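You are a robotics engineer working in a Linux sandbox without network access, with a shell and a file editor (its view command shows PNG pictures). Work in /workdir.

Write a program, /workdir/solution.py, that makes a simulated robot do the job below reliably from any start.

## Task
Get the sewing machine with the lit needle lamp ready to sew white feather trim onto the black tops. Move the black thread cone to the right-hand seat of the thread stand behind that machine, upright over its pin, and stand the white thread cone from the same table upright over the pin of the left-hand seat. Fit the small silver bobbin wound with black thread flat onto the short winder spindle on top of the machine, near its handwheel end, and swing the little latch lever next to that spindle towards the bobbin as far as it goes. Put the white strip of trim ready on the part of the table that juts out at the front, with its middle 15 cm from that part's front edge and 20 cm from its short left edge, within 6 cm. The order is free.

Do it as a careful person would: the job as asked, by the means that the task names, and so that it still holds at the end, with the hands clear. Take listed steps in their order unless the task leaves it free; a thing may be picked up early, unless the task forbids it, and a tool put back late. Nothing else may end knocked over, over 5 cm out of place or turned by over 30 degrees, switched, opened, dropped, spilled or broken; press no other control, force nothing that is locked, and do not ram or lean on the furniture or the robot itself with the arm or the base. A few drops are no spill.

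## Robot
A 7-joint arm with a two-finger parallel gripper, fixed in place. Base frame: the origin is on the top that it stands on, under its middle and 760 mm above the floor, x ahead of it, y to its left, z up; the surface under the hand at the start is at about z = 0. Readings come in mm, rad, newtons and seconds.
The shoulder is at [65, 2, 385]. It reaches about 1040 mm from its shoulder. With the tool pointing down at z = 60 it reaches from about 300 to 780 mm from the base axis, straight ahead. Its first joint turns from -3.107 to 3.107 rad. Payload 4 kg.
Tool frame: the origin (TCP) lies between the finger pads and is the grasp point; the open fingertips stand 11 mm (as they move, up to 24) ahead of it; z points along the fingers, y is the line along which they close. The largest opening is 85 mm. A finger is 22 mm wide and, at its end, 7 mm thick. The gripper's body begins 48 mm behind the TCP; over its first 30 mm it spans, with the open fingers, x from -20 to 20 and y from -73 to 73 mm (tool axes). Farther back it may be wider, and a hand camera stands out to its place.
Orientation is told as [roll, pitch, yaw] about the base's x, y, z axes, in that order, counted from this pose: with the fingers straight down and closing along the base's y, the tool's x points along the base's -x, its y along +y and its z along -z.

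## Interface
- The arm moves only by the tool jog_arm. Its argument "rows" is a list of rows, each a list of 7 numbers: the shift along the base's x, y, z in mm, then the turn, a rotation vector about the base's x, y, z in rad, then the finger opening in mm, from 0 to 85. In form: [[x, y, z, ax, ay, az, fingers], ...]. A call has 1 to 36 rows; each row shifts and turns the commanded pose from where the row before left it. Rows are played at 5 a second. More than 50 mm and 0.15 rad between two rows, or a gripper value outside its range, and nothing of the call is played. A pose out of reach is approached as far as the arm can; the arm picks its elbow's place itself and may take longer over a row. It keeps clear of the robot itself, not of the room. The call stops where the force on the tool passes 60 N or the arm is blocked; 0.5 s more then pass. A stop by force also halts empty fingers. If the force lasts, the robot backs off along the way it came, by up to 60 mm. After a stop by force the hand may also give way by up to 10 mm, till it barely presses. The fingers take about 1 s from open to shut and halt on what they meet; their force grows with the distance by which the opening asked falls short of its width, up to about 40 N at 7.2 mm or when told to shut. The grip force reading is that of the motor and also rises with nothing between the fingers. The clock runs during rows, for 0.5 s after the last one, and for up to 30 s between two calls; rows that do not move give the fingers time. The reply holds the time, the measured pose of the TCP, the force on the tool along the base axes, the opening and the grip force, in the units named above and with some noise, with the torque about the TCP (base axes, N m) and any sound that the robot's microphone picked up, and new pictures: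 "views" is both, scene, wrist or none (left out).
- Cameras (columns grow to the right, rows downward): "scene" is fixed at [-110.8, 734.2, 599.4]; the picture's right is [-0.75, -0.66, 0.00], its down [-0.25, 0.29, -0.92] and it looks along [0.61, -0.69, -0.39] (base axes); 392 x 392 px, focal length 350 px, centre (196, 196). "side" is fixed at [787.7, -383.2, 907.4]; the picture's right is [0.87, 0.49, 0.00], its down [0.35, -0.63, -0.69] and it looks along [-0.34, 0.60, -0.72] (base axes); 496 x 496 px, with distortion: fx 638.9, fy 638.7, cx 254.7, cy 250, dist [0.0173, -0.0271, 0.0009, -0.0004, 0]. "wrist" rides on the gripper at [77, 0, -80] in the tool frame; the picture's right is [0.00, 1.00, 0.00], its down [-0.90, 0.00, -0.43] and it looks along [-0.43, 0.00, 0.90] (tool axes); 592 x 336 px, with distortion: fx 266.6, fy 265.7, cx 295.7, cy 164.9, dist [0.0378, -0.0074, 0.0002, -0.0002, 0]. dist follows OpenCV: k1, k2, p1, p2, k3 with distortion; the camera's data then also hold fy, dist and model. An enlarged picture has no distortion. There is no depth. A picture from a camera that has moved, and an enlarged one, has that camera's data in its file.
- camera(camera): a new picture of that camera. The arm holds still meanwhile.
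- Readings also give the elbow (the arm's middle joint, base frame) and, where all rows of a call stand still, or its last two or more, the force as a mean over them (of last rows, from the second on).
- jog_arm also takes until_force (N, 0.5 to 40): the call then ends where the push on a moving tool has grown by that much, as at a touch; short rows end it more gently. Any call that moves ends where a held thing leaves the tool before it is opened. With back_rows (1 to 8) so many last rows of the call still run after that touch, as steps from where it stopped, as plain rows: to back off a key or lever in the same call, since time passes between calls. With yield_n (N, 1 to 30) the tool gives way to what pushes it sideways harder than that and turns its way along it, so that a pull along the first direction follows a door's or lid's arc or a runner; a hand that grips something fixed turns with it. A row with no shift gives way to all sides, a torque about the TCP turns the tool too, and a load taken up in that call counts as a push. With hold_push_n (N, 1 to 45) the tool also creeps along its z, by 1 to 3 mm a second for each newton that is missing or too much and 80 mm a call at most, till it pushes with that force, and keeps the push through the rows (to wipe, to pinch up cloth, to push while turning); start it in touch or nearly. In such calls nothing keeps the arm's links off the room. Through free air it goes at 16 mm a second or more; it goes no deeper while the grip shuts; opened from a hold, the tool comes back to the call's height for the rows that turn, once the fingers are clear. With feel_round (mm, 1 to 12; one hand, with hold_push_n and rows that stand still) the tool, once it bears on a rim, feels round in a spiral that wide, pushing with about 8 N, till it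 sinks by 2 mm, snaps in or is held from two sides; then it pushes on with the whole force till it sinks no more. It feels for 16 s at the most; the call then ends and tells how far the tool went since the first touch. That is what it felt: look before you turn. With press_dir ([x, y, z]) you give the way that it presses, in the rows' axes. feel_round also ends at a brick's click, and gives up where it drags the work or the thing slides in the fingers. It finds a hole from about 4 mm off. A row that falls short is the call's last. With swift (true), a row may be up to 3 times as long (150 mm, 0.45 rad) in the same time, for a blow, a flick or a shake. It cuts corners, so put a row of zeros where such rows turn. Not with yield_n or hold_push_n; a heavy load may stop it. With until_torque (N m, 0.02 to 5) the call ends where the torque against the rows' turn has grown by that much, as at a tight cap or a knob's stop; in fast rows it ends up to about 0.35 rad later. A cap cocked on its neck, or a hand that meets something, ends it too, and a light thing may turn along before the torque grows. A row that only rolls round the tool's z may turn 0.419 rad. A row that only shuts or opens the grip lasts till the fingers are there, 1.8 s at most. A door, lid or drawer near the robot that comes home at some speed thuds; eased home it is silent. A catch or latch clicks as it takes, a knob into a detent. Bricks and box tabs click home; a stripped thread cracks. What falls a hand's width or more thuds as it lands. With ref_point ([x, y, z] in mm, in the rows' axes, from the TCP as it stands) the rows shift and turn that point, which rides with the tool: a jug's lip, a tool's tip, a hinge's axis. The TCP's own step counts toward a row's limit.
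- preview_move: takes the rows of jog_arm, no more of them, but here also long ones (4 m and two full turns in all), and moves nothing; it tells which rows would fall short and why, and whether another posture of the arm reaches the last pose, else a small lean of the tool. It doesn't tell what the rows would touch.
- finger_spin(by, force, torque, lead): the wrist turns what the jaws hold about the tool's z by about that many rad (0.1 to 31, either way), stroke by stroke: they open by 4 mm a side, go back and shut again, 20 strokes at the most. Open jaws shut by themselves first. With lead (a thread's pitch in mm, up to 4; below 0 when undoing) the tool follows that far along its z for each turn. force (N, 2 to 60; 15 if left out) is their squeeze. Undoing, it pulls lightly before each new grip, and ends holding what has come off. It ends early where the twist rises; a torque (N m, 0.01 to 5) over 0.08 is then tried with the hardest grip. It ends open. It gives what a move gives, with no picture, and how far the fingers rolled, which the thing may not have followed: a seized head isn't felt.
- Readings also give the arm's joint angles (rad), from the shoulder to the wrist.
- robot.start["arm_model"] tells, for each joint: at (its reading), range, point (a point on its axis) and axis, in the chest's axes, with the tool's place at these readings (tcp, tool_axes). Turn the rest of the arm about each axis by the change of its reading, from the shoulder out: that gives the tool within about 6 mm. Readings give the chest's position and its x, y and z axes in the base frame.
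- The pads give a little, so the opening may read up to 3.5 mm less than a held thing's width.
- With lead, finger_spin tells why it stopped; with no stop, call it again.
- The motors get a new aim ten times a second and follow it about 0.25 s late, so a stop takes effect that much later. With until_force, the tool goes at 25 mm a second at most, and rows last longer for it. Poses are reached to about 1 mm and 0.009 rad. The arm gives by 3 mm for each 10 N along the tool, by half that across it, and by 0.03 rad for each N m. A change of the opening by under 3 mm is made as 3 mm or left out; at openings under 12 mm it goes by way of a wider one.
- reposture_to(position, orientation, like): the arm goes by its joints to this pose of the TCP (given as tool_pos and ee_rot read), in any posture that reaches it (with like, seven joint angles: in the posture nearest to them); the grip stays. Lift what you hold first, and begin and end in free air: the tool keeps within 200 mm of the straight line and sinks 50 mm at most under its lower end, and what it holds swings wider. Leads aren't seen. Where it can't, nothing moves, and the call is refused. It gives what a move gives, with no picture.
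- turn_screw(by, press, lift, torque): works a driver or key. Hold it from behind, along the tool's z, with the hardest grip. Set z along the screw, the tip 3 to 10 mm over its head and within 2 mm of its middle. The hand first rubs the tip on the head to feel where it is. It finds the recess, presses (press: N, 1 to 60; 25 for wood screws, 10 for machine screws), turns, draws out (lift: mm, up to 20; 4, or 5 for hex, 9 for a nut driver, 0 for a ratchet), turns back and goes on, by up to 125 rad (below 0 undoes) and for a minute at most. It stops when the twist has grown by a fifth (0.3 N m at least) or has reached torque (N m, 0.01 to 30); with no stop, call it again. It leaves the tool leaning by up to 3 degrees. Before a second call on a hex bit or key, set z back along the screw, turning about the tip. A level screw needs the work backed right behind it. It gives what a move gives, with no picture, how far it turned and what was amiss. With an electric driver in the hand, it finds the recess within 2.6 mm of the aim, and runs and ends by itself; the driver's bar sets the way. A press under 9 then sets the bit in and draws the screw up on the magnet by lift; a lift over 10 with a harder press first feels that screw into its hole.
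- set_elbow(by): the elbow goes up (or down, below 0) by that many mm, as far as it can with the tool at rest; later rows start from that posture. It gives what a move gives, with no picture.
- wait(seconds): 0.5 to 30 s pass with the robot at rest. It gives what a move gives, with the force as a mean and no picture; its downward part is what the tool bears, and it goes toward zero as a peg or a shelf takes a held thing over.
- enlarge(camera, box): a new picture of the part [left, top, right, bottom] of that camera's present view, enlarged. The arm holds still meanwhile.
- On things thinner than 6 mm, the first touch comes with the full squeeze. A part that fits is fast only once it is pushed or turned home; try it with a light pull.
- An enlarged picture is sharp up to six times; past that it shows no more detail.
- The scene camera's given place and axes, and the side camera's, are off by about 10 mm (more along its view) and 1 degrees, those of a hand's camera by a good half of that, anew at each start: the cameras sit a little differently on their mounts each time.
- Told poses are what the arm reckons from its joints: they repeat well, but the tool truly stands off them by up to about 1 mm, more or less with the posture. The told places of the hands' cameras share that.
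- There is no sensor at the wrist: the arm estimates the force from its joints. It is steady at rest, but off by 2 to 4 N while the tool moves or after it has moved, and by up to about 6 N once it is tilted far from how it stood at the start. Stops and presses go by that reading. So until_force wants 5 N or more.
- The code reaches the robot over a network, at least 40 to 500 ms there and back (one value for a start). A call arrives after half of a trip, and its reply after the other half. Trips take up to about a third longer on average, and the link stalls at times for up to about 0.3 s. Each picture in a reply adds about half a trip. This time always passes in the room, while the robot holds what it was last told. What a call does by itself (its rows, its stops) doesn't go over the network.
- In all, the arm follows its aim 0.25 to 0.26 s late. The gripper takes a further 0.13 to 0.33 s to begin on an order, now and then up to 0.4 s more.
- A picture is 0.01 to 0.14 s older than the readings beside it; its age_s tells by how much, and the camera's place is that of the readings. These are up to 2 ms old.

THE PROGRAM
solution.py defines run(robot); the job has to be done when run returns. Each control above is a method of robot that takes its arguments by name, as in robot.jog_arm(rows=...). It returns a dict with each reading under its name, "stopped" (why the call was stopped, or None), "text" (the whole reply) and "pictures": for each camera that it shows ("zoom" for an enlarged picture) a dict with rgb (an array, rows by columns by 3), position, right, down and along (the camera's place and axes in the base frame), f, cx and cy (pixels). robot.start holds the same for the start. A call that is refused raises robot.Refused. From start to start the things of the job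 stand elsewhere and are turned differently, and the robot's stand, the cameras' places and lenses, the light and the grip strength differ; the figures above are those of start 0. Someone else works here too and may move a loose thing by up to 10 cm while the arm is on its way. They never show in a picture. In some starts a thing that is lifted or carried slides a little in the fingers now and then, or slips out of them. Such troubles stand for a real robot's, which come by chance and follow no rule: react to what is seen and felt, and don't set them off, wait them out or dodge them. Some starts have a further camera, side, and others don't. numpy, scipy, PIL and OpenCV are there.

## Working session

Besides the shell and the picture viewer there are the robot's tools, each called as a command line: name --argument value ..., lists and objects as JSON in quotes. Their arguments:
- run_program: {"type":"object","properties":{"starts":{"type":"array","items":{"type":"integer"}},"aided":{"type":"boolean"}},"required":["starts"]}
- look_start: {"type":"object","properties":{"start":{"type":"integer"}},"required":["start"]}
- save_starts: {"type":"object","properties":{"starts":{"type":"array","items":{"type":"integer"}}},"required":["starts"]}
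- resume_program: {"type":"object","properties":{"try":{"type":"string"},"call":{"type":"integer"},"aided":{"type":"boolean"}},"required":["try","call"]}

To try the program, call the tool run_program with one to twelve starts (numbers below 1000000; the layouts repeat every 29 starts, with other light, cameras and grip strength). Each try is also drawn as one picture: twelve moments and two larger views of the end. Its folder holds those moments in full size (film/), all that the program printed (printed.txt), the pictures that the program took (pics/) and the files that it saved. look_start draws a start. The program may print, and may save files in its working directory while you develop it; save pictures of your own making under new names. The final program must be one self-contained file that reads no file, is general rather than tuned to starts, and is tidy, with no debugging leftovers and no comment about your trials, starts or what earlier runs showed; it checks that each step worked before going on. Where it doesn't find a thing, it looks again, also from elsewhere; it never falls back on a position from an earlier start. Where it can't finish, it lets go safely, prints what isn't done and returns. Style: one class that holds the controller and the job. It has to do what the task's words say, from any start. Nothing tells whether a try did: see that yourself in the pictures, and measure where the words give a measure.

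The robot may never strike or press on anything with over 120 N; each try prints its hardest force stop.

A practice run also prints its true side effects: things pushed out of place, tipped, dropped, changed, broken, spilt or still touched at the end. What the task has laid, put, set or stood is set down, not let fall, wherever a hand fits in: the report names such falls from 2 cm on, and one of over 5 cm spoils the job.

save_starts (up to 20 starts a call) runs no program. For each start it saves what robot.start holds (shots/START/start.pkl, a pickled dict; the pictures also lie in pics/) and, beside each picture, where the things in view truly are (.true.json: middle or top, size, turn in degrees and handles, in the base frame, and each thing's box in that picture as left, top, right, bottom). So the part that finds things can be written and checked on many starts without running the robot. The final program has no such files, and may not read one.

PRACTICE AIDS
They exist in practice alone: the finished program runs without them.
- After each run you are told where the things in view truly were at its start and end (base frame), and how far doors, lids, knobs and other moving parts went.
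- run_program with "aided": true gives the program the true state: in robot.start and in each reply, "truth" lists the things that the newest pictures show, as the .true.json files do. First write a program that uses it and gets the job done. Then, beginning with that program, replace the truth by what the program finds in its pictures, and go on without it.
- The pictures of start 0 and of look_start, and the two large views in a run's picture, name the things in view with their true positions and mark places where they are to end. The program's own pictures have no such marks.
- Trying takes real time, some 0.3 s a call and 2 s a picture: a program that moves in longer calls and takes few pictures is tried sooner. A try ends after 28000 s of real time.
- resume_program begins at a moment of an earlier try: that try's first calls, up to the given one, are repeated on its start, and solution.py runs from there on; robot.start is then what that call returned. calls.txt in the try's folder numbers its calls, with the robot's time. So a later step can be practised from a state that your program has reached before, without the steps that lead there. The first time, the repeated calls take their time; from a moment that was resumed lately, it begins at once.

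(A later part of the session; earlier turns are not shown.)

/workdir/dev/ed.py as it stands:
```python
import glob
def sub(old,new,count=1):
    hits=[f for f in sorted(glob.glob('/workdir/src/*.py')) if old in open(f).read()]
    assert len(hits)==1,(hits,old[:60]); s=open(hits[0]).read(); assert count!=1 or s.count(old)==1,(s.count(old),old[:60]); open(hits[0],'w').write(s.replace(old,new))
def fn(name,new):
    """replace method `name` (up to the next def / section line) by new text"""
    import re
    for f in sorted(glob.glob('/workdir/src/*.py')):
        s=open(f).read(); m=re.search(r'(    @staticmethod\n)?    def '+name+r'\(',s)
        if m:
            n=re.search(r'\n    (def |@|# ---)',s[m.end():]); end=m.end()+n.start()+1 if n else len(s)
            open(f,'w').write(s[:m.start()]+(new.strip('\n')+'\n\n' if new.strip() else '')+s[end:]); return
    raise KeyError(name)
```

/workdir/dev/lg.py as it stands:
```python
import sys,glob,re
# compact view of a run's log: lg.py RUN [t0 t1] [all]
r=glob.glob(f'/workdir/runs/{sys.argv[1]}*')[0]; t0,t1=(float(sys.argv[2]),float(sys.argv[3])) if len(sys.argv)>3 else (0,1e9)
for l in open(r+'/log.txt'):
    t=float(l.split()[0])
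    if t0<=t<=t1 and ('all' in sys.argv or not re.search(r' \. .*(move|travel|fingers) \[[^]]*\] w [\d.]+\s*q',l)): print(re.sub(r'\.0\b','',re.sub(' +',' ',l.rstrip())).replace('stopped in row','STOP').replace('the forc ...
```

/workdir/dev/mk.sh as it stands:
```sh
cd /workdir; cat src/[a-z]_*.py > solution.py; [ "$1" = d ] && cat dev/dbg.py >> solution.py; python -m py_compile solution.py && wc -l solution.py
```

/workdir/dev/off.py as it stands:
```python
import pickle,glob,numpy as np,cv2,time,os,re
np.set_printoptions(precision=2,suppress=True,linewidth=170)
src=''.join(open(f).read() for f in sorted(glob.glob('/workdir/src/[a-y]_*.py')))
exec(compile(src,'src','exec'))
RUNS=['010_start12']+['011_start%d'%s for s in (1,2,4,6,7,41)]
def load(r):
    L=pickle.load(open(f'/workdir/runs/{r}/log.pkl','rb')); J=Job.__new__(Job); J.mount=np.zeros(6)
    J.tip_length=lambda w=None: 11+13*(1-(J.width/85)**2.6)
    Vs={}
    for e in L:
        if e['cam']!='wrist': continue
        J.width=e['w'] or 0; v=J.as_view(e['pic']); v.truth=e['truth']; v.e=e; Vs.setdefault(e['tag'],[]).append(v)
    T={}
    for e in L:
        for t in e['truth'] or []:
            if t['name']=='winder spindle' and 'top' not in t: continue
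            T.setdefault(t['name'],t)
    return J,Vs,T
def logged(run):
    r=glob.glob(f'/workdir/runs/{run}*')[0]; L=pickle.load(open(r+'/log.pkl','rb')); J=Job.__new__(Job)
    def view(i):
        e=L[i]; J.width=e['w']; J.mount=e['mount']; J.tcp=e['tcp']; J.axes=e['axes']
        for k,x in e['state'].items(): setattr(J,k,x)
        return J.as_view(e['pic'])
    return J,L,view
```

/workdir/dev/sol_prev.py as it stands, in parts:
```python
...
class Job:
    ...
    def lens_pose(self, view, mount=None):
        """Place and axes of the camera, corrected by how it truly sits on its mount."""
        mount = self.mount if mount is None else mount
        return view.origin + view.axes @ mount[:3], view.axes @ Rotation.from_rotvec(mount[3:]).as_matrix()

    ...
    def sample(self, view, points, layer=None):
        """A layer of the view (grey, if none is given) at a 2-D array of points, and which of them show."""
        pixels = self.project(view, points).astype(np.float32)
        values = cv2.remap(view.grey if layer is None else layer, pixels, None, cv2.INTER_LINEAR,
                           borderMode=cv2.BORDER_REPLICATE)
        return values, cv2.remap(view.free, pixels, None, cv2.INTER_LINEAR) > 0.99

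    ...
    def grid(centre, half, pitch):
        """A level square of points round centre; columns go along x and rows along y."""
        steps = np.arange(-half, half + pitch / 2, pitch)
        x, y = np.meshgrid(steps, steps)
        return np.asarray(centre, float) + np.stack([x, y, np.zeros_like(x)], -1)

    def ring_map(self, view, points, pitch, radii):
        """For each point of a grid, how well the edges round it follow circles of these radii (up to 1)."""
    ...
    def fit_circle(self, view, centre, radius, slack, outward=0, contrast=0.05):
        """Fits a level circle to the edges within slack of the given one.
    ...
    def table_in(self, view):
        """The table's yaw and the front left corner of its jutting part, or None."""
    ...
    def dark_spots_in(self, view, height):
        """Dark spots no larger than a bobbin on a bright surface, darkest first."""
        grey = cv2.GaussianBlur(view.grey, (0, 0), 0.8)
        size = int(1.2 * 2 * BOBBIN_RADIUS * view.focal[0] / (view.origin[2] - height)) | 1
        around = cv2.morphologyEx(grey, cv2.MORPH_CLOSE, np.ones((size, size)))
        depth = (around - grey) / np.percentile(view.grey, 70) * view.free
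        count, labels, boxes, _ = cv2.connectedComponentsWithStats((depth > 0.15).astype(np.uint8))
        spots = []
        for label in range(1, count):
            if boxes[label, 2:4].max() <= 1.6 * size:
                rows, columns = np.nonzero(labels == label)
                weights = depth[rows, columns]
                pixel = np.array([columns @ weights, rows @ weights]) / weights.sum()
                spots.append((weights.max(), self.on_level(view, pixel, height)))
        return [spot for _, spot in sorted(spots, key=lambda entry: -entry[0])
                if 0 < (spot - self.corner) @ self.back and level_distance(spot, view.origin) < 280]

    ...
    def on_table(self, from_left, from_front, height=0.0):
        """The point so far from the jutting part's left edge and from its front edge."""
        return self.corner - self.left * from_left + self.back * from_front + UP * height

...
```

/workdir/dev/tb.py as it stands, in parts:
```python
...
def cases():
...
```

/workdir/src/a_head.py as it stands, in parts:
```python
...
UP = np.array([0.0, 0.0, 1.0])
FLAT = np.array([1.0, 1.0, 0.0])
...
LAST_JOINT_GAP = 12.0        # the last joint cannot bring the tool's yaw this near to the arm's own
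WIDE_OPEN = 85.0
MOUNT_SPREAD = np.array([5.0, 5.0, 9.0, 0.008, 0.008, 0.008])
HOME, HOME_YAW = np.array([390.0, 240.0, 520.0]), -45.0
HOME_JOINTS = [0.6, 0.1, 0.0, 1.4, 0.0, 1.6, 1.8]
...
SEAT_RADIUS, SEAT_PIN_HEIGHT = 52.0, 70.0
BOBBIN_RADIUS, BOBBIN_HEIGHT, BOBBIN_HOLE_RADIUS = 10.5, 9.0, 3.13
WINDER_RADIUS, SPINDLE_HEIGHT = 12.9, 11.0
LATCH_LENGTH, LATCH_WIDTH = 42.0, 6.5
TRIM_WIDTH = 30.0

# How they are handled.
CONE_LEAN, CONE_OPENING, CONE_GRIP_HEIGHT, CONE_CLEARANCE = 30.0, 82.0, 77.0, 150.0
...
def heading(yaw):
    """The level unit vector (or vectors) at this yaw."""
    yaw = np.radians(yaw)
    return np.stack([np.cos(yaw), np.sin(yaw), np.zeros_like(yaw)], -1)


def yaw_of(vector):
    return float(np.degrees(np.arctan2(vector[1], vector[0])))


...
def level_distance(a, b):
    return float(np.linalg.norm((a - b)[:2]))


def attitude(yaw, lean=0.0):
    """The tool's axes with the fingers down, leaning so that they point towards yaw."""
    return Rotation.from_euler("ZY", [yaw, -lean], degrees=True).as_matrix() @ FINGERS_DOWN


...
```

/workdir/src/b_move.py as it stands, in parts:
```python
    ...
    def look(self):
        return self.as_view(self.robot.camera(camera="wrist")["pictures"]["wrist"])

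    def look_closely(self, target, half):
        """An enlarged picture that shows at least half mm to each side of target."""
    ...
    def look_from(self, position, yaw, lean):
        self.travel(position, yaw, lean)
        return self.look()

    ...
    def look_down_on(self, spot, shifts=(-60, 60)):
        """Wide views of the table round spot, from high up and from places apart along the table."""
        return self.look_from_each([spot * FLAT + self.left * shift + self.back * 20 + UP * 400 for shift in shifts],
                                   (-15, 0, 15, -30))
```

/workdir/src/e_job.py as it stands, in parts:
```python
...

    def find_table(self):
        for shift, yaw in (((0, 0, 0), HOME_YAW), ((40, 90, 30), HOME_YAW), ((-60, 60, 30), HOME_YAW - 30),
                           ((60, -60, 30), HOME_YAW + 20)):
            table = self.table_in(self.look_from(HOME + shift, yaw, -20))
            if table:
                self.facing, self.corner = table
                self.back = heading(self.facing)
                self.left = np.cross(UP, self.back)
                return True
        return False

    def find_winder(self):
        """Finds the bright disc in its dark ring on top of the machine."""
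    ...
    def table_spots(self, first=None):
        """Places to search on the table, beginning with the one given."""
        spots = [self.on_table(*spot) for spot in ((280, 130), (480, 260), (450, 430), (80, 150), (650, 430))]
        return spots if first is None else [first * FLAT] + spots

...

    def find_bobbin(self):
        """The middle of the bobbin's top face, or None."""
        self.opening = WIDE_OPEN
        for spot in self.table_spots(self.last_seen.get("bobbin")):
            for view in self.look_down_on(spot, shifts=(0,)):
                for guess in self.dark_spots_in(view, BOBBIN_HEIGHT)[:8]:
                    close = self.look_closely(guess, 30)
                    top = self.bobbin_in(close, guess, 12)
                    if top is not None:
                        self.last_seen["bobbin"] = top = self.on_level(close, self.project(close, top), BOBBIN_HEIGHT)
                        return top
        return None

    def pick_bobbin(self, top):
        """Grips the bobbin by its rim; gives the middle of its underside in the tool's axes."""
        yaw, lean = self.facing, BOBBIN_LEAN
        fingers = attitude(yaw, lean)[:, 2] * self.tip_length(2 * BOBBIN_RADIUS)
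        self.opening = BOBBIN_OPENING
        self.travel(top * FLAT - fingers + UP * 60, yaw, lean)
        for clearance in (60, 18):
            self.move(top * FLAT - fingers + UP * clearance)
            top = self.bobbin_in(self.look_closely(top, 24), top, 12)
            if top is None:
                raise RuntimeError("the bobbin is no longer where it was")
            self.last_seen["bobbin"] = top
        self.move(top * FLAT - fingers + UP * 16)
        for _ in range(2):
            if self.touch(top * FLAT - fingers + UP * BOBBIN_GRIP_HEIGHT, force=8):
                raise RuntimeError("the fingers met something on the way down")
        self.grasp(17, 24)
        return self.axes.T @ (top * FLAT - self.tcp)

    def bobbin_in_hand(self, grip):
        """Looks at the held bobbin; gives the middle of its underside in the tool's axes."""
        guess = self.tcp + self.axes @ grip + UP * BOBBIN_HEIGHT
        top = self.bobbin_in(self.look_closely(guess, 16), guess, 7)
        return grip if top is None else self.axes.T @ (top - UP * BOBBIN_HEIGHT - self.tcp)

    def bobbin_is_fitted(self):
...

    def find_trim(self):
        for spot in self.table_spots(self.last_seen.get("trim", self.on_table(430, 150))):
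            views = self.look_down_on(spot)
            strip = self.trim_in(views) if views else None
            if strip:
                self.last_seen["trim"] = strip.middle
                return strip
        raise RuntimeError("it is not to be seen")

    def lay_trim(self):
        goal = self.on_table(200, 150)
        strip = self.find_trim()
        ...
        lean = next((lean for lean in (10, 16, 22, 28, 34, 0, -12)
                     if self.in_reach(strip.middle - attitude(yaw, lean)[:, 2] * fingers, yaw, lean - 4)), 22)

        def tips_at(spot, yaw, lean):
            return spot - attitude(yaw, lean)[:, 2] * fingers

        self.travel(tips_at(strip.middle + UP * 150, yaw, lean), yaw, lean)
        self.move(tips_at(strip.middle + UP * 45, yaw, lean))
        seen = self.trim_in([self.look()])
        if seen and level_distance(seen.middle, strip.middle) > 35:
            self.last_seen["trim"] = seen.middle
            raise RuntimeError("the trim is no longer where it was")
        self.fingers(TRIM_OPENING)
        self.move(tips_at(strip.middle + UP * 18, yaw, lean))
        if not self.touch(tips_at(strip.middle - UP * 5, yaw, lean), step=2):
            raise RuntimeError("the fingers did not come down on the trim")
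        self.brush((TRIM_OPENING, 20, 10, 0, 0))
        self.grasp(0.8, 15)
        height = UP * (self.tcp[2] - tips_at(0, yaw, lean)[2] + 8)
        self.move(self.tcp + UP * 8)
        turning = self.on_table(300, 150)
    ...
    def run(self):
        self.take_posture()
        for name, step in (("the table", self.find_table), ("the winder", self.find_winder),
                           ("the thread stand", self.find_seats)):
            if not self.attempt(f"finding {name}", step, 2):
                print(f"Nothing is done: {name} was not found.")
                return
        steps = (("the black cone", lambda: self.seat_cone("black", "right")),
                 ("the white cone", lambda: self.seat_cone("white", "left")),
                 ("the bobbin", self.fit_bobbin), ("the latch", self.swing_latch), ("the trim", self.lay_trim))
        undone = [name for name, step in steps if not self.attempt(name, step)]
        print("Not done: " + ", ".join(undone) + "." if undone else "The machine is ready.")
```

View /workdir/dev/a.png

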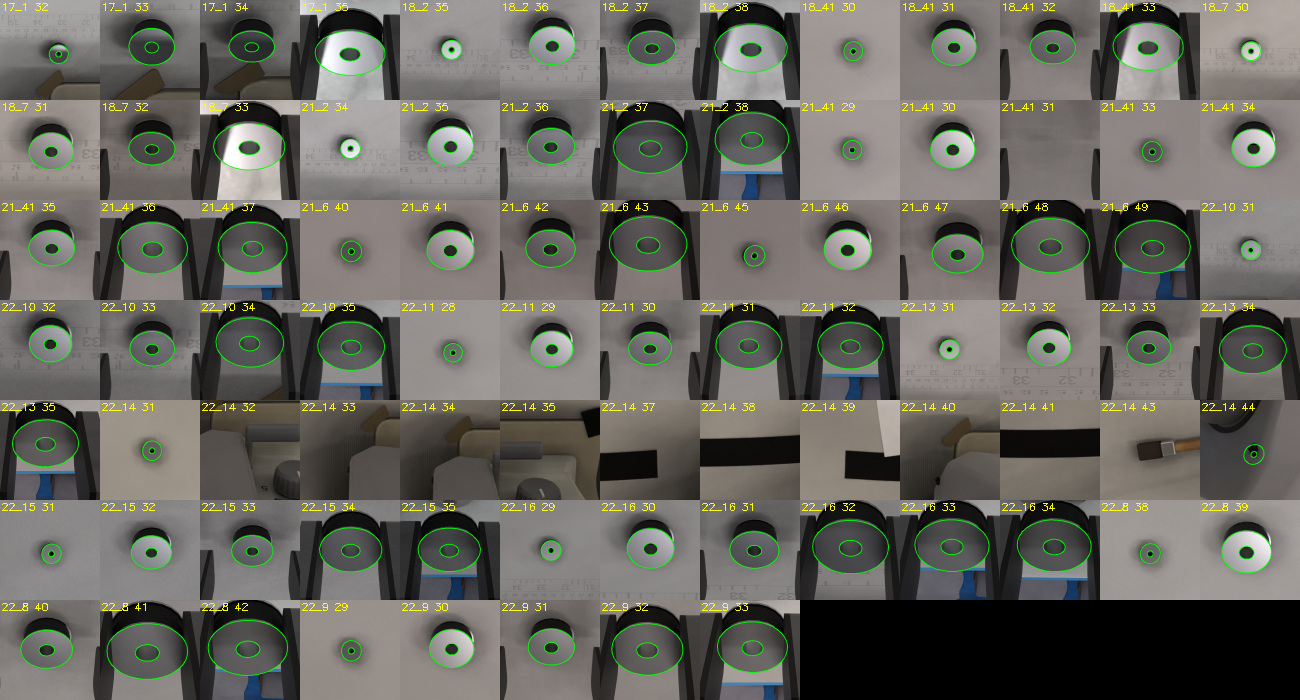

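```bash
cd /workdir/dev; cat > e12.py <<'E'
from ed import *
fn('bobbin_in','''
    def bobbin_in(self, view, guess, slack):
        """The middle of the top face of a bobbin that lies flat near guess, or None."""
        pitch = max(0.2, np.linalg.norm(guess - view.origin) / view.focal[0])
        points = self.grid(guess, slack + BOBBIN_RADIUS + 2, pitch)
        scales = (0.9, 0.95, 1.0, 1.05, 1.1)
        scores = np.array([sum(self.ring_map(view, points, pitch, [radius * scale])
                               for radius in (BOBBIN_HOLE_RADIUS, BOBBIN_RADIUS)) for scale in scales])
        size, row, column = np.unravel_index(scores.argmax(), scores.shape)
        middle, scale = points[row, column], scales[size]
        hole, hole_radius, hole_share = self.fit_circle(view, middle, BOBBIN_HOLE_RADIUS * scale, 1.0, 1, 0.012)
        rim, rim_radius, rim_share = self.fit_circle(view, middle, BOBBIN_RADIUS * scale, 1.0, 0, 0.006)
        if min(hole_share, rim_share) < 0.3 or hole_share + rim_share < 1.15 or level_distance(rim, hole) > 1.0:
            return None
        weights = np.array([hole_share, rim_share]) ** 4
        middle = weights @ [hole, rim] / weights.sum()
        scale = weights @ [hole_radius, rim_radius] / (weights @ [BOBBIN_HOLE_RADIUS, BOBBIN_RADIUS])
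        origin = self.lens_pose(view)[0]
        return origin + (middle - origin) / scale
''')
E
cat > tb2.py <<'E'
from tb import *
rng=np.random.default_rng(0); NEG={('021_start41',31)}|{('022_start14',i) for i in range(32,46)}
miss=fp=n=0; errs={}
for r,i,tag,J,v,g,t in cases():
    grey=v.grey.copy(); out=[]
    for k in range(6):
        v.grey=grey if k<3 else cv2.GaussianBlur(grey,(0,0),1.5)*0.7+rng.normal(0,2.5,grey.shape).astype(np.float32).clip(-6,6)+6
        out.append(J.bobbin_in(v,g+np.append(rng.uniform(-2,2,2),0),7 if tag=='bobbin_in_hand' else 12))
    got=[o for o in out if o is not None]
    if (r,i) in NEG:
        if got: print('FP',r,i,len(got))
    else:
        if len(got)<6: print('miss',r,i,tag,[o is None for o in out])
        if got and np.ptp(got,axis=0)[:2].max()>1.5 and tag!='find_bobbin': print('spread',r,i,np.ptp(got,axis=0))
        if t is not None and tag!='find_bobbin' and got: errs.setdefault(tag,[]).append(got[0]-t-[0,0,4])
for k,e in errs.items(): print(k,np.median(e,0),np.percentile(np.abs(e-np.median(e,0)),85,axis=0))
E
echo old; python tb2.py; python e12.py; echo new; python tb2.py
```

```text
old
spread 017_start1 33 [2.   2.21 4.23]
spread 017_start1 34 [2.68 2.81 3.48]
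miss 022_start10 35 bobbin_in_hand [False, False, False, True, True, True]
miss 022_start14 31 find_bobbin [True, True, True, False, False, False]
FP 022_start14 32 1
FP 022_start14 33 1
FP 022_start14 35 1
FP 022_start14 37 2
FP 022_start14 38 1
FP 022_start14 44 6
pick_bobbin [ 0.79 -1.34  0.38] [1.09 1.44 1.76]
bobbin_in_hand [-0.29 -0.08  2.2 ] [0.98 1.46 1.04]
new
spread 021_start2 37 [2.89 2.77 3.86]
spread 021_start2 38 [3.26 2.98 4.39]
spread 021_start6 43 [1.65 1.75 2.25]
spread 021_start6 49 [1.59 1.48 1.97]
spread 022_start10 34 [1.55 1.58 2.42]
spread 022_start11 31 [3.76 3.81 5.22]
spread 022_start11 32 [2.38 2.42 3.05]
spread 022_start13 34 [3.25 2.98 4.04]
spread 022_start13 35 [3.33 2.95 4.06]
FP 022_start14 33 4
FP 022_start14 34 2
FP 022_start14 35 2
FP 022_start14 37 3
FP 022_start14 38 2
FP 022_start14 39 3
FP 022_start14 41 3
FP 022_start14 43 3
FP 022_start14 44 6
spread 022_start15 34 [1.99 2.17 2.7 ]
spread 022_start15 35 [1.58 1.93 2.47]
spread 022_start16 32 [1.68 1.76 2.08]
spread 022_start16 33 [1.83 1.89 2.32]
spread 022_start9 33 [3.54 3.6  5.13]
pick_bobbin [-0.21 -0.23  1.74] [1.05 1.64 0.95]
bobbin_in_hand [-0.31 -0.12  2.29] [1.05 1.79 1.26]
```

```bash
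cd /workdir/dev; cat > e12.py <<'E'
from ed import *
fn('bobbin_in','''
    def bobbin_in(self, view, guess, slack):
        """The middle of the top face of a bobbin that lies flat near guess, or None."""
        pitch = max(0.2, np.linalg.norm(guess - view.origin) / view.focal[0])
        points = self.grid(guess, slack + BOBBIN_RADIUS + 2, pitch)
        scales = (0.9, 0.95, 1.0, 1.05, 1.1)
        scores = np.array([[self.ring_map(view, points, pitch, [radius * scale]) for scale in scales]
                           for radius in (BOBBIN_HOLE_RADIUS, BOBBIN_RADIUS)])
        best = np.unravel_index(scores.sum(0).argmax(), scores.shape[1:])
        self.dbg = scores[0][best], scores[1][best]
        for radius, outward, contrast in ((BOBBIN_HOLE_RADIUS, 1, 0.015), (BOBBIN_RADIUS, 0, 0.01)):
            middle, seen, share = self.fit_circle(view, points[best[1:]], radius * scales[best[0]], 1.2, outward, contrast)
            if share > 0.6:
                origin = self.lens_pose(view)[0]
                return origin + (middle - origin) * radius / seen
        return None
''')
E
python e12.py; cat > tb3.py <<'E'
from tb import *
rng=np.random.default_rng(0); NEG={('021_start41',31)}|{('022_start14',i) for i in range(32,46)}
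S={}
for r,i,tag,J,v,g,t in cases():
    grey=v.grey.copy()
    for k in range(2):
        v.grey=grey if k<1 else cv2.GaussianBlur(grey,(0,0),1.5)*0.7+rng.normal(0,2.5,grey.shape).astype(np.float32).clip(-6,6)+6
        o=J.bobbin_in(v,g,7 if tag=='bobbin_in_hand' else 12)
        S.setdefault(('neg' if (r,i) in NEG else tag,k),[]).append((round(float(sum(J.dbg)),2),*[round(float(x),2) for x in J.dbg],o is not None))
for k,s in sorted(S.items()): print(k,sorted(s,reverse=k[0]=='neg')[:5])
E
python tb3.py; python tb2.py | grep -v FP
```

```text
('bobbin_in_hand', 0) [(0.94, 0.67, 0.27, True), (0.99, 0.67, 0.32, True), (1.05, 0.68, 0.37, True), (1.06, 0.75, 0.31, True), (1.08, 0.68, 0.4, True)]
('bobbin_in_hand', 1) [(0.93, 0.62, 0.3, True), (0.94, 0.68, 0.26, True), (0.98, 0.7, 0.29, True), (1.0, 0.64, 0.36, True), (1.06, 0.63, 0.43, True)]
('find_bobbin', 0) [(1.42, 0.99, 0.43, True), (1.52, 0.99, 0.53, True), (1.56, 0.98, 0.58, True), (1.57, 0.98, 0.59, True), (1.66, 0.98, 0.68, True)]
('find_bobbin', 1) [(1.29, 0.96, 0.34, True), (1.41, 0.97, 0.43, True), (1.42, 0.98, 0.44, True), (1.45, 0.98, 0.47, True), (1.56, 0.95, 0.61, True)]
('neg', 0) [(0.65, 0.57, 0.08, True), (0.62, 0.32, 0.29, False), (0.47, 0.12, 0.34, True), (0.44, 0.36, 0.08, False), (0.43, 0.2, 0.23, False)]
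('neg', 1) [(0.66, 0.64, 0.02, True), (0.59, 0.14, 0.45, True), (0.49, 0.37, 0.12, True), (0.49, 0.17, 0.31, True), (0.44, 0.2, 0.23, True)]
('pick_bobbin', 0) [(1.68, 0.99, 0.69, True), (1.7, 0.88, 0.81, True), (1.71, 0.97, 0.73, True), (1.71, 0.99, 0.72, True), (1.72, 0.94, 0.78, True)]
('pick_bobbin', 1) [(1.51, 0.8, 0.72, True), (1.65, 0.77, 0.88, True), (1.66, 0.99, 0.67, True), (1.67, 0.99, 0.68, True), (1.67, 0.99, 0.68, True)]
spread 017_start1 33 [2.87 3.19 5.86]
spread 017_start1 34 [2.15 2.3  2.83]
miss 021_start2 38 bobbin_in_hand [False, False, False, False, False, True]
spread 022_start10 35 [2.93 2.93 3.7 ]
spread 022_start9 33 [1.8  1.92 2.3 ]
pick_bobbin [ 0.79 -1.34  0.38] [1.09 1.45 1.76]
bobbin_in_hand [-0.32 -0.08  2.2 ] [0.95 1.46 1.04]
```

```bash
cd /workdir/dev; cat > e13.py <<'E'
from ed import *
fn('bobbin_in','''
    def bobbin_in(self, view, guess, slack):
        """A flat bobbin near guess, or None: the middle of its top face, at guess's height and as its size tells."""
        pitch = max(0.2, np.linalg.norm(guess - view.origin) / view.focal[0])
        points = self.grid(guess, slack + BOBBIN_RADIUS + 2, pitch)
        scales = (0.9, 0.95, 1.0, 1.05, 1.1)
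        holes, rims = (np.array([self.ring_map(view, points, pitch, [radius * scale]) for scale in scales])
                       for radius in (BOBBIN_HOLE_RADIUS, BOBBIN_RADIUS))
        best = np.unravel_index((holes + rims).argmax(), holes.shape)
        if holes[best] + rims[best] < 0.8 or min(holes[best], rims[best]) < 0.18:
            return None
        for radius, outward, contrast in ((BOBBIN_HOLE_RADIUS, 1, 0.015), (BOBBIN_RADIUS, 0, 0.01)):
            top, seen, share = self.fit_circle(view, points[best[1:]], radius * scales[best[0]], 1.2, outward, contrast)
            if share > 0.6:
                origin = self.lens_pose(view)[0]
                return SimpleNamespace(top=top, by_size=origin + (top - origin) * radius / seen)
        return None
''')
fn('trim_in','''
    def trim_in(self, view):
        """The white strip on the open table: its middle, its yaw and its length; or None."""
        pitch = 2.0
        points = self.grid(view.origin * FLAT, min(2.2 * view.origin[2], 520), pitch)
        blue, shows = self.sample(view, points, view.rgb[..., 2])
        blue = cv2.GaussianBlur(blue, (0, 0), 1.0)
        table = np.median(blue[shows & self.is_open(points)])
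        blue = np.where(shows & (blue > 0.6 * table), blue, table).astype(np.float32)
        ground = cv2.morphologyEx(blue, cv2.MORPH_OPEN, cv2.getStructuringElement(cv2.MORPH_ELLIPSE, (27, 27)))
        gain = blue / np.maximum(ground, 0.85 * table) * self.is_open(points, 45)
        white = cv2.morphologyEx((gain > 1.1).astype(np.uint8), cv2.MORPH_OPEN, np.ones((7, 7)))
        count, labels = cv2.connectedComponents(cv2.dilate(white, np.ones((9, 9))))
        strips = []
        for label in range(1, count):
            part = (labels == label) & (white > 0)
            spots = points[part]
            way = np.linalg.svd(spots - spots.mean(0), full_matrices=False)[2][0]
            along = spots @ way
            length = np.ptp(along)
            near = spots[np.abs(along - along.min() - length / 2) < 35]
            if 130 < length < 300 and 0.65 < len(spots) * pitch ** 2 / length / TRIM_WIDTH < 1.5 and len(near):
                strips.append(SimpleNamespace(middle=near.mean(0), yaw=yaw_of(way), length=length,
                                              whiteness=float(np.median(gain[part]))))
        strips = [strip for strip in strips if self.is_open(strip.middle)]
        return max(strips, key=lambda strip: strip.length * (strip.whiteness - 1), default=None)

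    def is_open(self, points, margin=0.0):
        """Which points lie on the open table: in front of the machine, or beside its handwheel end."""
        ahead, beside = (self.winder - points) @ self.back, (self.winder - points) @ self.left
        return (((points - self.corner) @ self.back > 5) & ((points - self.corner) @ self.left < 150)
                & (ahead + margin > np.where(beside > MACHINE_END, 0, MACHINE_FRONT))
                & (np.abs(points[..., :2]).max(-1) > ROBOT_FOOT - margin) & (points[..., 0] > 0))
''')
sub('''TRIM_WIDTH = 30.0
''','''TRIM_WIDTH = 30.0
MACHINE_FRONT, MACHINE_END = 60.0, 200.0      # the hand keeps so far in front of the winder, or to its right
''')
sub('''WIDE_OPEN = 85.0
''','''WIDE_OPEN = 85.0
ROBOT_FOOT = 135.0           # half the width of the plate that it stands on
''')
E
python e13.py; cat > tt.py <<'E'
from off import *
import sys
for r in sorted(glob.glob('/workdir/runs/0[12]*/log.txt')):
    r=r.split('/')[-2]
    if r<sys.argv[1]: continue
    try: J,L,view=logged(r)
    except Exception: continue
    k=max([i for i,e in enumerate(L) if e['tag']=='find_latch'],default=999); out=[]
    for i,e in enumerate(L):
        if e['tag'] in('look_down_on','look_from_each','lay_trim') and i>k:
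            v=view(i); s=J.trim_in(v)
            out.append(f"{i}{'c' if e['tag']=='lay_trim' else ''}:"+('-' if s is None else f"({s.middle[0]:.0f},{s.middle[1]:.0f} L{s.length:.0f} w{s.whiteness:.2f})"))
    print(r,*out)
E
python tt.py 016
```

```text
016_start1
017_start1 40:(665,434 L205 w1.18) 41:- 42:(446,404 L242 w1.28) 43:(447,404 L242 w1.29)
018_start2 42:(642,406 L270 w1.18) 43:- 44:(452,410 L252 w1.27) 45:(450,409 L253 w1.29)
018_start41 37:(625,391 L203 w1.18) 38:(631,396 L177 w1.18) 39:(639,403 L171 w1.18) 40:(622,387 L201 w1.18)
018_start6
018_start7 38:(661,436 L206 w1.18) 39:- 40:(440,415 L245 w1.28) 41:(440,415 L243 w1.28)
021_start2 42:(657,423 L218 w1.18) 43:- 44:(455,412 L238 w1.28) 45:(455,413 L238 w1.29)
021_start41 42:(607,374 L245 w1.18) 43:- 44:(390,350 L249 w1.30) 45:(390,350 L249 w1.31)
021_start6 53:(695,463 L216 w1.18) 54:(237,184 L231 w1.34) 55:(493,464 L253 w1.29)
022_start10 39:(656,421 L219 w1.18) 40:- 41c:- 42:(458,407 L241 w1.29) 43:(457,407 L242 w1.30)
022_start11 36:(673,438 L279 w1.18) 37:(718,476 L131 w1.18) 38c:- 39:- 40:(31,-323 L131 w1.22) 41c:- 42:(491,446 L252 w1.29)
022_start13 39:(671,431 L291 w1.18) 40:(715,474 L140 w1.18) 41c:- 42:(409,132 L254 w1.18) 43:- 44c:-
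022_start14 47:(636,399 L276 w1.18) 48:- 49c:- 50:(292,56 L175 w1.18) 51:(362,92 L263 w1.18) 52c:- 53:(229,121 L299 w1.23) 54:(639,385 L274 w1.18) 55c:- 56:(310,57 L191 w1.18) 57:(362,93 L264 w1.18) 58c:-
022_start15 39:(654,425 L227 w1.18) 40:- 41c:- 42:(438,398 L247 w1.31) 43:(438,398 L247 w1.31)
022_start16 38:(675,436 L178 w1.18) 39:- 40c:- 41:(456,411 L240 w1.28) 42:(455,411 L240 w1.29)
022_start8 46:(677,445 L174 w1.18) 47:(202,151 L228 w1.34) 48c:- 49:(462,444 L251 w1.30) 50:-
022_start9 37:(660,426 L207 w1.18) 38:- 39c:- 40:(446,409 L250 w1.28) 41:(445,408 L250 w1.29)
numpy/_core/fromnumeric.py:3860: RuntimeWarning: Mean of empty slice.
  return _methods._mean(a, axis=axis, dtype=dtype,
numpy/_core/_methods.py:144: RuntimeWarning: invalid value encountered in divide
  ret = ret.dtype.type(ret / rcount)
```

```bash
cd /workdir/dev; cat > e14.py <<'E'
from ed import *
sub('''        table = np.median(blue[shows & self.is_open(points)])
        blue = np.where(shows & (blue > 0.6 * table), blue, table).astype(np.float32)
        ground = cv2.morphologyEx(blue, cv2.MORPH_OPEN, cv2.getStructuringElement(cv2.MORPH_ELLIPSE, (27, 27)))
        gain = blue / np.maximum(ground, 0.85 * table) * self.is_open(points, 45)
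''','''        shows &= self.is_open(points, 45)
        if not shows.any():
            return None
        table = np.median(blue[shows])
        bright = shows & (cv2.erode(blue, np.ones((3, 3))) > 0.6 * table)
        ground = cv2.morphologyEx(np.where(bright, blue, 255).astype(np.float32), cv2.MORPH_OPEN,
                                  cv2.getStructuringElement(cv2.MORPH_ELLIPSE, (27, 27)))
        gain = bright * blue / np.minimum(ground, table * 1.12)
''')
E
python e14.py; python tt.py 017
```

```text
017_start1 40:(210,137 L252 w1.33) 41:(208,138 L249 w1.33) 42:(447,404 L243 w1.29) 43:(447,404 L242 w1.29)
018_start2 42:(209,138 L252 w1.33) 43:(208,139 L246 w1.33) 44:(452,410 L253 w1.29) 45:(450,409 L253 w1.29)
018_start41 37:(184,92 L219 w1.31) 38:(184,92 L220 w1.32) 39:(184,92 L218 w1.32) 40:(184,92 L219 w1.32)
018_start6
018_start7 38:(208,141 L250 w1.33) 39:(207,141 L250 w1.33) 40:(442,416 L247 w1.31) 41:(441,416 L245 w1.31)
021_start2 42:(210,139 L250 w1.33) 43:(209,139 L251 w1.33) 44:(455,413 L240 w1.28) 45:(455,413 L238 w1.29)
021_start41 42:(183,92 L220 w1.32) 43:(177,97 L235 w1.33) 44:(391,352 L252 w1.33) 45:(390,351 L250 w1.32)
021_start6 53:(244,177 L252 w1.33) 54:(237,184 L231 w1.34) 55:(493,464 L255 w1.31)
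022_start10 39:(212,138 L252 w1.33) 40:(210,139 L251 w1.33) 41c:(210,140 L253 w1.32) 42:(458,408 L242 w1.29) 43:(457,407 L242 w1.30)
022_start11 36:(244,174 L252 w1.34) 37:(244,174 L252 w1.34) 38c:(245,174 L253 w1.32) 39:(287,137 L136 w1.33) 40:(246,174 L248 w1.33) 41c:(244,175 L253 w1.32) 42:(491,446 L252 w1.30)
022_start13 39:(244,175 L252 w1.34) 40:(245,174 L252 w1.35) 41c:(245,175 L253 w1.32) 42:- 43:(253,168 L231 w1.34) 44c:(245,175 L255 w1.32)
022_start14 47:(209,140 L250 w1.32) 48:(209,140 L250 w1.32) 49c:(211,141 L254 w1.32) 50:- 51:- 52c:(222,127 L215 w1.30) 53:(210,140 L252 w1.30) 54:(210,141 L252 w1.32) 55c:(209,141 L255 w1.32) 56:- 57:- 58c:(222,127 L216 w1.30)
022_start15 39:(208,140 L250 w1.34) 40:(207,140 L250 w1.34) 41c:(208,140 L256 w1.33) 42:(438,399 L249 w1.32) 43:(438,398 L247 w1.31)
022_start16 38:(210,139 L252 w1.33) 39:(205,143 L241 w1.33) 40c:(218,141 L254 w1.33) 41:(456,412 L242 w1.31) 42:(456,411 L242 w1.31)
022_start8 46:(210,144 L250 w1.33) 47:(202,151 L228 w1.34) 48c:(211,142 L255 w1.33) 49:(462,444 L251 w1.30) 50:-
022_start9 37:(209,139 L250 w1.32) 38:(208,139 L251 w1.33) 39c:(218,143 L256 w1.31) 40:(447,409 L252 w1.30) 41:(445,408 L250 w1.30)
```

```bash
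cd /workdir; grep -B2 -A1 "left the" runs/022_start8/log.txt | sed 's/ q .*//; s/  */ /g; s/; the commanded pose is//' | cut -c1-170; grep "cones_in" runs/022_start8/log.txt | sed "s/'//g" | cut -c1-130 | tail -9; python dev/lg.py 022_start16 140 215 | grep -E "fit_bobbin|in_hand \[|swing_latch touch" | sed 's/ q .*//' | cut -c1-190; for s in 8 9 10 11 13 15; do grep -E "swing_latch touch.*stopped|fit_bobbin touch|_run_code fit_bobbin" runs/022_start$s/log.txt | sed 's/ q .*//; s/  */ /g; s/the force on the tool changed by as much as was ask//; s/it sank and bears again, or is held from two sides;//; s/\.0//g' | cut -c1-150; done
```

```text
 75.2 . pick_cone touch [724.6, 34.3, 337.4] w 82.3 [('thread', [725.0, 32.0, 318.0], 0)]
 77.6 . grasp fingers [724.3, 34.1, 338.1] w 56.7 [('thread', [725.0, 32.0, 318.0], 0)]
 79.5 . seat_cone move [724.0, 34.1, 431.5] w 8.0 stopped in row 4: the held thing left the tool [('thread', [728.0, 34.0, 318.0], 0)]
 81.4 . clear_hand fingers [724.2, 34.1, 431.4] w 19.9 [('thread', [728.0, 34.0, 318.0], 0)]
--
 143.2 . pick_cone touch [316.3, 399.8, 78.9] w 82.3 [('thread', [317.0, 397.0, 58.0], 0), ('bobbin', [394.0, 435.0, 5.0], 0)]
 146.5 . grasp fingers [316.4, 399.8, 79.6] w 56.1 [('thread', [318.0, 397.0, 58.0], 0), ('bobbin', [394.0, 435.0, 5.0], 0)]
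 148.6 . seat_cone move [316.7, 398.6, 223.2] w 18.1 stopped in row 5: the held thing left the tool 
 150.5 . clear_hand fingers [316.6, 399.0, 223.2] w 30.0 
--
 167.8 . pick_cone touch [311.3, 389.6, 77.6] w 81.9 [('thread', [313.0, 389.0, 58.0], 0), ('bobbin', [394.0, 435.0, 5.0], 0)]
 170.4 . grasp fingers [311.5, 390.1, 78.0] w 56.7 [('thread', [312.0, 388.0, 58.0], 0), ('bobbin', [394.0, 435.0, 5.0], 0)]
 172.8 . seat_cone move [311.2, 390.2, 221.5] w 0.0 stopped in row 5: the held thing left the tool 
 174.4 . clear_hand fingers [311.1, 390.4, 221.4] w 12.0 
  68.5 = cones_in [{tube: [724.32, 34.06, 371.27], colour: black}]
  88.7 = cones_in [{tube: [727.72, 35.65, 371.21], colour: black}]
 119.5 = cones_in [{tube: [584.52, -66.09, 371.14], colour: black}]
 123.9 = cones_in []
 129.6 = cones_in [{tube: [317.74, 400.14, 114.73], colour: white}]
 136.8 = cones_in [{tube: [316.26, 399.44, 111.3], colour: white}]
 159.9 = cones_in [{tube: [312.15, 390.91, 111.0], colour: white}]
 185.2 = cones_in [{tube: [314.15, 394.46, 111.33], colour: white}]
 216.1 = cones_in [{tube: [725.18, 35.85, 372.22], colour: white}]
 156.9 . fit_bobbin move [442.1, 361.6, 53.4] w 20.9 [('bobbin', [443, 361, 29], 0)]
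 156.9 = bobbin_in_hand [2.24, -0.47, 27.12]
 158.7 . fit_bobbin move [427.6, 312.7, 53] w 20.9 [('bobbin', [429, 312, 29], 0)]
 161.5 . fit_bobbin move [427.1, 313.1, 296.6] w 20.9 [('bobbin', [428, 312, 272], 1)]
 164.2 . fit_bobbin move [647.1, 272.4, 284.2] w 20.9 [('bobbin', [648, 272, 260], 1)]
 164.2 = bobbin_in_hand [2.42, -1.04, 26.92]
 165.6 . fit_bobbin move [647.4, 272.2, 272.3] w 20.9 [('bobbin', [648, 272, 248], 0)]
 167.8 . fit_bobbin touch [647.7, 272.5, 265.5] w 20.9 STOP 7: forcee [('bobbin', [649, 272, 242], 0)]
 185.2 . _run_code fit_bobbin [649.6, 275.1, 265.4] w 20.9 ('F', [-6, 2, 9]) [('bobbin', [651, 274, 242], 0)]
 186.2 . fit_bobbin move [650, 271.9, 269.6] w 20.9 [('bobbin', [651, 271, 246], 1)]
 186.2 = bobbin_in_hand [2.15, -0.46, 27.52]
 187.6 . fit_bobbin move [647.9, 271, 272] w 20.9 [('bobbin', [649, 270, 248], 1)]
 189.7 . fit_bobbin touch [648.5, 270.4, 265.7] w 20.9 STOP 7: forcee [('bobbin', [650, 270, 242], 1)]
 195.7 . _run_code fit_bobbin [646, 273.8, 254.3] w 20.9 STOP 5: it sank and bears again, or is held from two sides; [('bobbin', [647, 273, 231], 0)]
 198.5 . fit_bobbin move [645.7, 273.2, 304] w 27.6 [('bobbin', [647, 273, 231], 0)]
 249.3 . fit_bobbin touch [645.4, 275.2, 254.8] w 19.1 stopped in row 12:  [('bobbin', [647, 272, 231], 1)]
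 280.3 . swing_latch touch [616.5, 256.7, 254.9] w 0 stopped in row 18:  click [('bobbin', [647, 272, 231], 0)]
 164.2 . fit_bobbin touch [646, 274.3, 265.2] w 19.6 stopped in row 7: e [('bobbin', [648, 272, 242], 1)]
 170.6 . _run_code fit_bobbin [645.2, 275.5, 254] w 19.6 stopped in row 5:  [('bobbin', [647, 273, 231], 0)]
 200.5 . swing_latch touch [615.8, 254.6, 256] w 0 stopped in row 20:  click [('bobbin', [647, 273, 231], 0)]
 191.2 . fit_bobbin touch [646.7, 273.7, 254] w 20.8 stopped in row 13:  [('bobbin', [647, 272, 231], 0)]
 222.7 . swing_latch touch [616.2, 254.3, 254.8] w 0 stopped in row 18:  click [('bobbin', [647, 272, 231], 0)]
 150.3 . fit_bobbin touch [681.6, 308.6, 263.6] w 20.1 stopped in row 7: e [('bobbin', [683, 308, 241], 0)]
 158 . _run_code fit_bobbin [680.7, 308.1, 252.7] w 19.2 stopped in row 5:  [('bobbin', [682, 307, 231], 1)]
 186 . swing_latch touch [650.7, 290.6, 253.4] w 0 stopped in row 18:  click [('bobbin', [682, 307, 231], 0)]
 180.8 . fit_bobbin touch [681, 309, 263.7] w 19.6 stopped in row 7: e [('bobbin', [683, 307, 241], 5)]
 189.1 . _run_code fit_bobbin [679.7, 308.8, 252.8] w 19.2 stopped in row 5:  [('bobbin', [682, 307, 231], 0)]
 219.7 . swing_latch touch [650.9, 290.5, 254.1] w 0 stopped in row 17:  click [('bobbin', [682, 307, 231], 0)]
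 149.5 . fit_bobbin touch [645.9, 273.1, 265.4] w 20.8 stopped in row 7: e [('bobbin', [648, 271, 242], 0)]
 155.2 . _run_code fit_bobbin [644.4, 274.9, 254.5] w 20.8 stopped in row 5:  [('bobbin', [647, 273, 231], 0)]
 184 . swing_latch touch [615.5, 255.1, 255.3] w 0 stopped in row 20:  click [('bobbin', [647, 273, 231], 0)]
```

```bash
cd /workdir/dev; cat > e15.py <<'E'
from ed import *
sub("10.5, 9.0, 3.13","10.5, 9.0, 3.17")
sub('''                if 0 < (spot - self.corner) @ self.back and level_distance(spot, view.origin) < 280]''',
    '''                if self.is_open(spot) and level_distance(spot, view.origin) < 280]''')
fn('find_table','''
    def find_table(self):
        for shift, yaw in (((0, 0, 0), HOME_YAW), ((40, 90, 30), HOME_YAW), ((-60, 60, 30), HOME_YAW - 30),
                           ((60, -60, 30), HOME_YAW + 20)):
            table = self.table_in(self.look_from(HOME + shift, yaw, -20))
            if table:
                self.facing, self.corner = table
                self.back = heading(self.facing)
                self.left = np.cross(UP, self.back)
                return True
        return False
''')
sub('''(("the table", self.find_table), ("the winder", self.find_winder),
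                           ("the thread stand", self.find_seats)):''','''(("the table", self.find_table), ("the winder", self.find_winder),
                           ("the table's corner", self.find_table), ("the thread stand", self.find_seats)):''')
sub("((280, 130), (480, 260), (450, 430), (80, 150), (650, 430))","((280, 140), (470, 200), (110, 150), (-20, 250))")
fn('find_bobbin','''
    def find_bobbin(self):
        """The middle of the bobbin's top face, or None."""
        self.opening = WIDE_OPEN
        for spot in self.table_spots(self.last_seen.get("bobbin")):
            for view in self.look_down_on(spot, shifts=(0,)):
                for guess in self.dark_spots_in(view, BOBBIN_HEIGHT)[:6]:
                    bobbin = self.bobbin_in(self.look_closely(guess, 30), guess, 12)
                    if bobbin:
                        self.last_seen["bobbin"] = bobbin.top
                        return bobbin.top
        return None
''')
sub('''            top = self.bobbin_in(self.look_closely(top, 24), top, 12)
            if top is None:
                raise RuntimeError("the bobbin is no longer where it was")
            self.last_seen["bobbin"] = top
''','''            bobbin = self.bobbin_in(self.look_closely(top, 24), top, 12)
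            if not bobbin:
                raise RuntimeError("it is no longer where it was")
            self.last_seen["bobbin"] = top = bobbin.top
''')
sub('''        top = self.bobbin_in(self.look_closely(guess, 16), guess, 7)
        return grip if top is None else self.axes.T @ (top - UP * BOBBIN_HEIGHT - self.tcp)
''','''        bobbin = self.bobbin_in(self.look_closely(guess, 16), guess, 7)
        return self.axes.T @ (bobbin.by_size - UP * BOBBIN_HEIGHT - self.tcp) if bobbin else grip
''')
fn('find_trim','''
    def find_trim(self):
        self.opening = WIDE_OPEN
        for spot in self.table_spots(self.last_seen.get("trim", self.on_table(400, 150))):
            strips = [strip for strip in map(self.trim_in, self.look_down_on(spot, shifts=(-40, 40))) if strip]
            if strips:
                strip = max(strips, key=lambda strip: strip.length)
                self.last_seen["trim"] = strip.middle
                return strip
        raise RuntimeError("it is not to be seen")
''')
sub('''        seen = self.trim_in([self.look()])
        if seen and level_distance(seen.middle, strip.middle) > 35:
            self.last_seen["trim"] = seen.middle
            raise RuntimeError("the trim is no longer where it was")
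''','''        seen = self.trim_in(self.look())
        if not seen or level_distance(seen.middle, strip.middle) > 40:
            raise RuntimeError("it is no longer where it was")
        strip = seen
''')
E
python e15.py; sh mk.sh d; cat > t10.py <<'E'
from off import *; from kin import *
corner=np.array([483,648,0.]); U=heading(45); V=heading(-45)
for sh in (-50,50):
  for fl,ff,yaw,lean in ((280,150,-225,-75),(230,150,-225,-75),(230,150,-200,-75),(230,150,-180,-75),(200,150,-160,-75)):
    p=corner+U*(sh-fl)+V*ff+UP*70; q=None; out=[]
    for l in (0,-25,-50,lean):
        q,e=ik(p,attitude(yaw,l),q); out.append(np.round(q[[3,4,5,6]],1).tolist())
    print(sh,fl,yaw,out,round(e,3))
E
python t10.py
```

```text
958 solution.py
-50 280 -225 [[1.9, -0.0, 0.4, -1.6], [1.8, 0.7, 0.7, -2.5], [1.6, 0.8, 1.1, -2.8], [1.4, 0.9, 1.5, -2.9]] 0.0
-50 230 -225 [[1.8, -0.0, 0.5, -1.6], [1.7, 0.6, 0.7, -2.4], [1.5, 0.8, 1.2, -2.7], [1.2, 0.9, 1.6, -2.7]] 0.0
-50 230 -200 [[1.8, -0.0, 0.5, -1.2], [1.9, 1.0, 0.5, -2.4], [1.8, 1.3, 0.9, -2.9], [1.6, 1.3, 1.3, -3.0]] 0.0
-50 230 -180 [[1.8, -0.0, 0.5, -0.8], [2.0, 1.5, 0.4, -2.5], [2.1, 1.9, 0.9, -3.2], [2.0, 1.7, 1.3, -3.4]] 0.0
-50 200 -160 [[1.6, -0.0, 0.6, -0.5], [2.0, -1.1, -0.3, 0.5], [2.2, -0.7, -1.0, -0.2], [2.2, -0.9, -1.6, -0.4]] 0.0
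50 280 -225 [[1.6, -0.0, 0.6, -1.6], [1.5, 0.6, 0.8, -2.3], [1.3, 0.8, 1.2, -2.5], [1.0, 1.0, 1.7, -2.6]] 0.0
50 230 -225 [[1.4, -0.0, 0.8, -1.6], [1.3, 0.5, 1.0, -2.2], [1.1, 0.8, 1.3, -2.4], [0.7, 1.0, 1.7, -2.4]] 0.0
50 230 -200 [[1.4, -0.0, 0.8, -1.1], [1.5, 0.7, 0.7, -2.0], [1.5, 1.2, 1.0, -2.6], [1.3, 1.4, 1.4, -2.8]] 0.0
50 230 -180 [[1.4, -0.0, 0.8, -0.8], [1.7, 1.0, 0.4, -1.9], [1.8, 1.8, 0.8, -2.8], [1.7, 1.8, 1.3, -3.1]] 0.0
50 200 -160 [[1.2, -0.0, 0.9, -0.4], [1.7, 1.1, 0.3, -1.6], [1.9, 2.4, 0.8, -3.0], [1.9, 2.3, 1.4, -3.3]] 0.0
```

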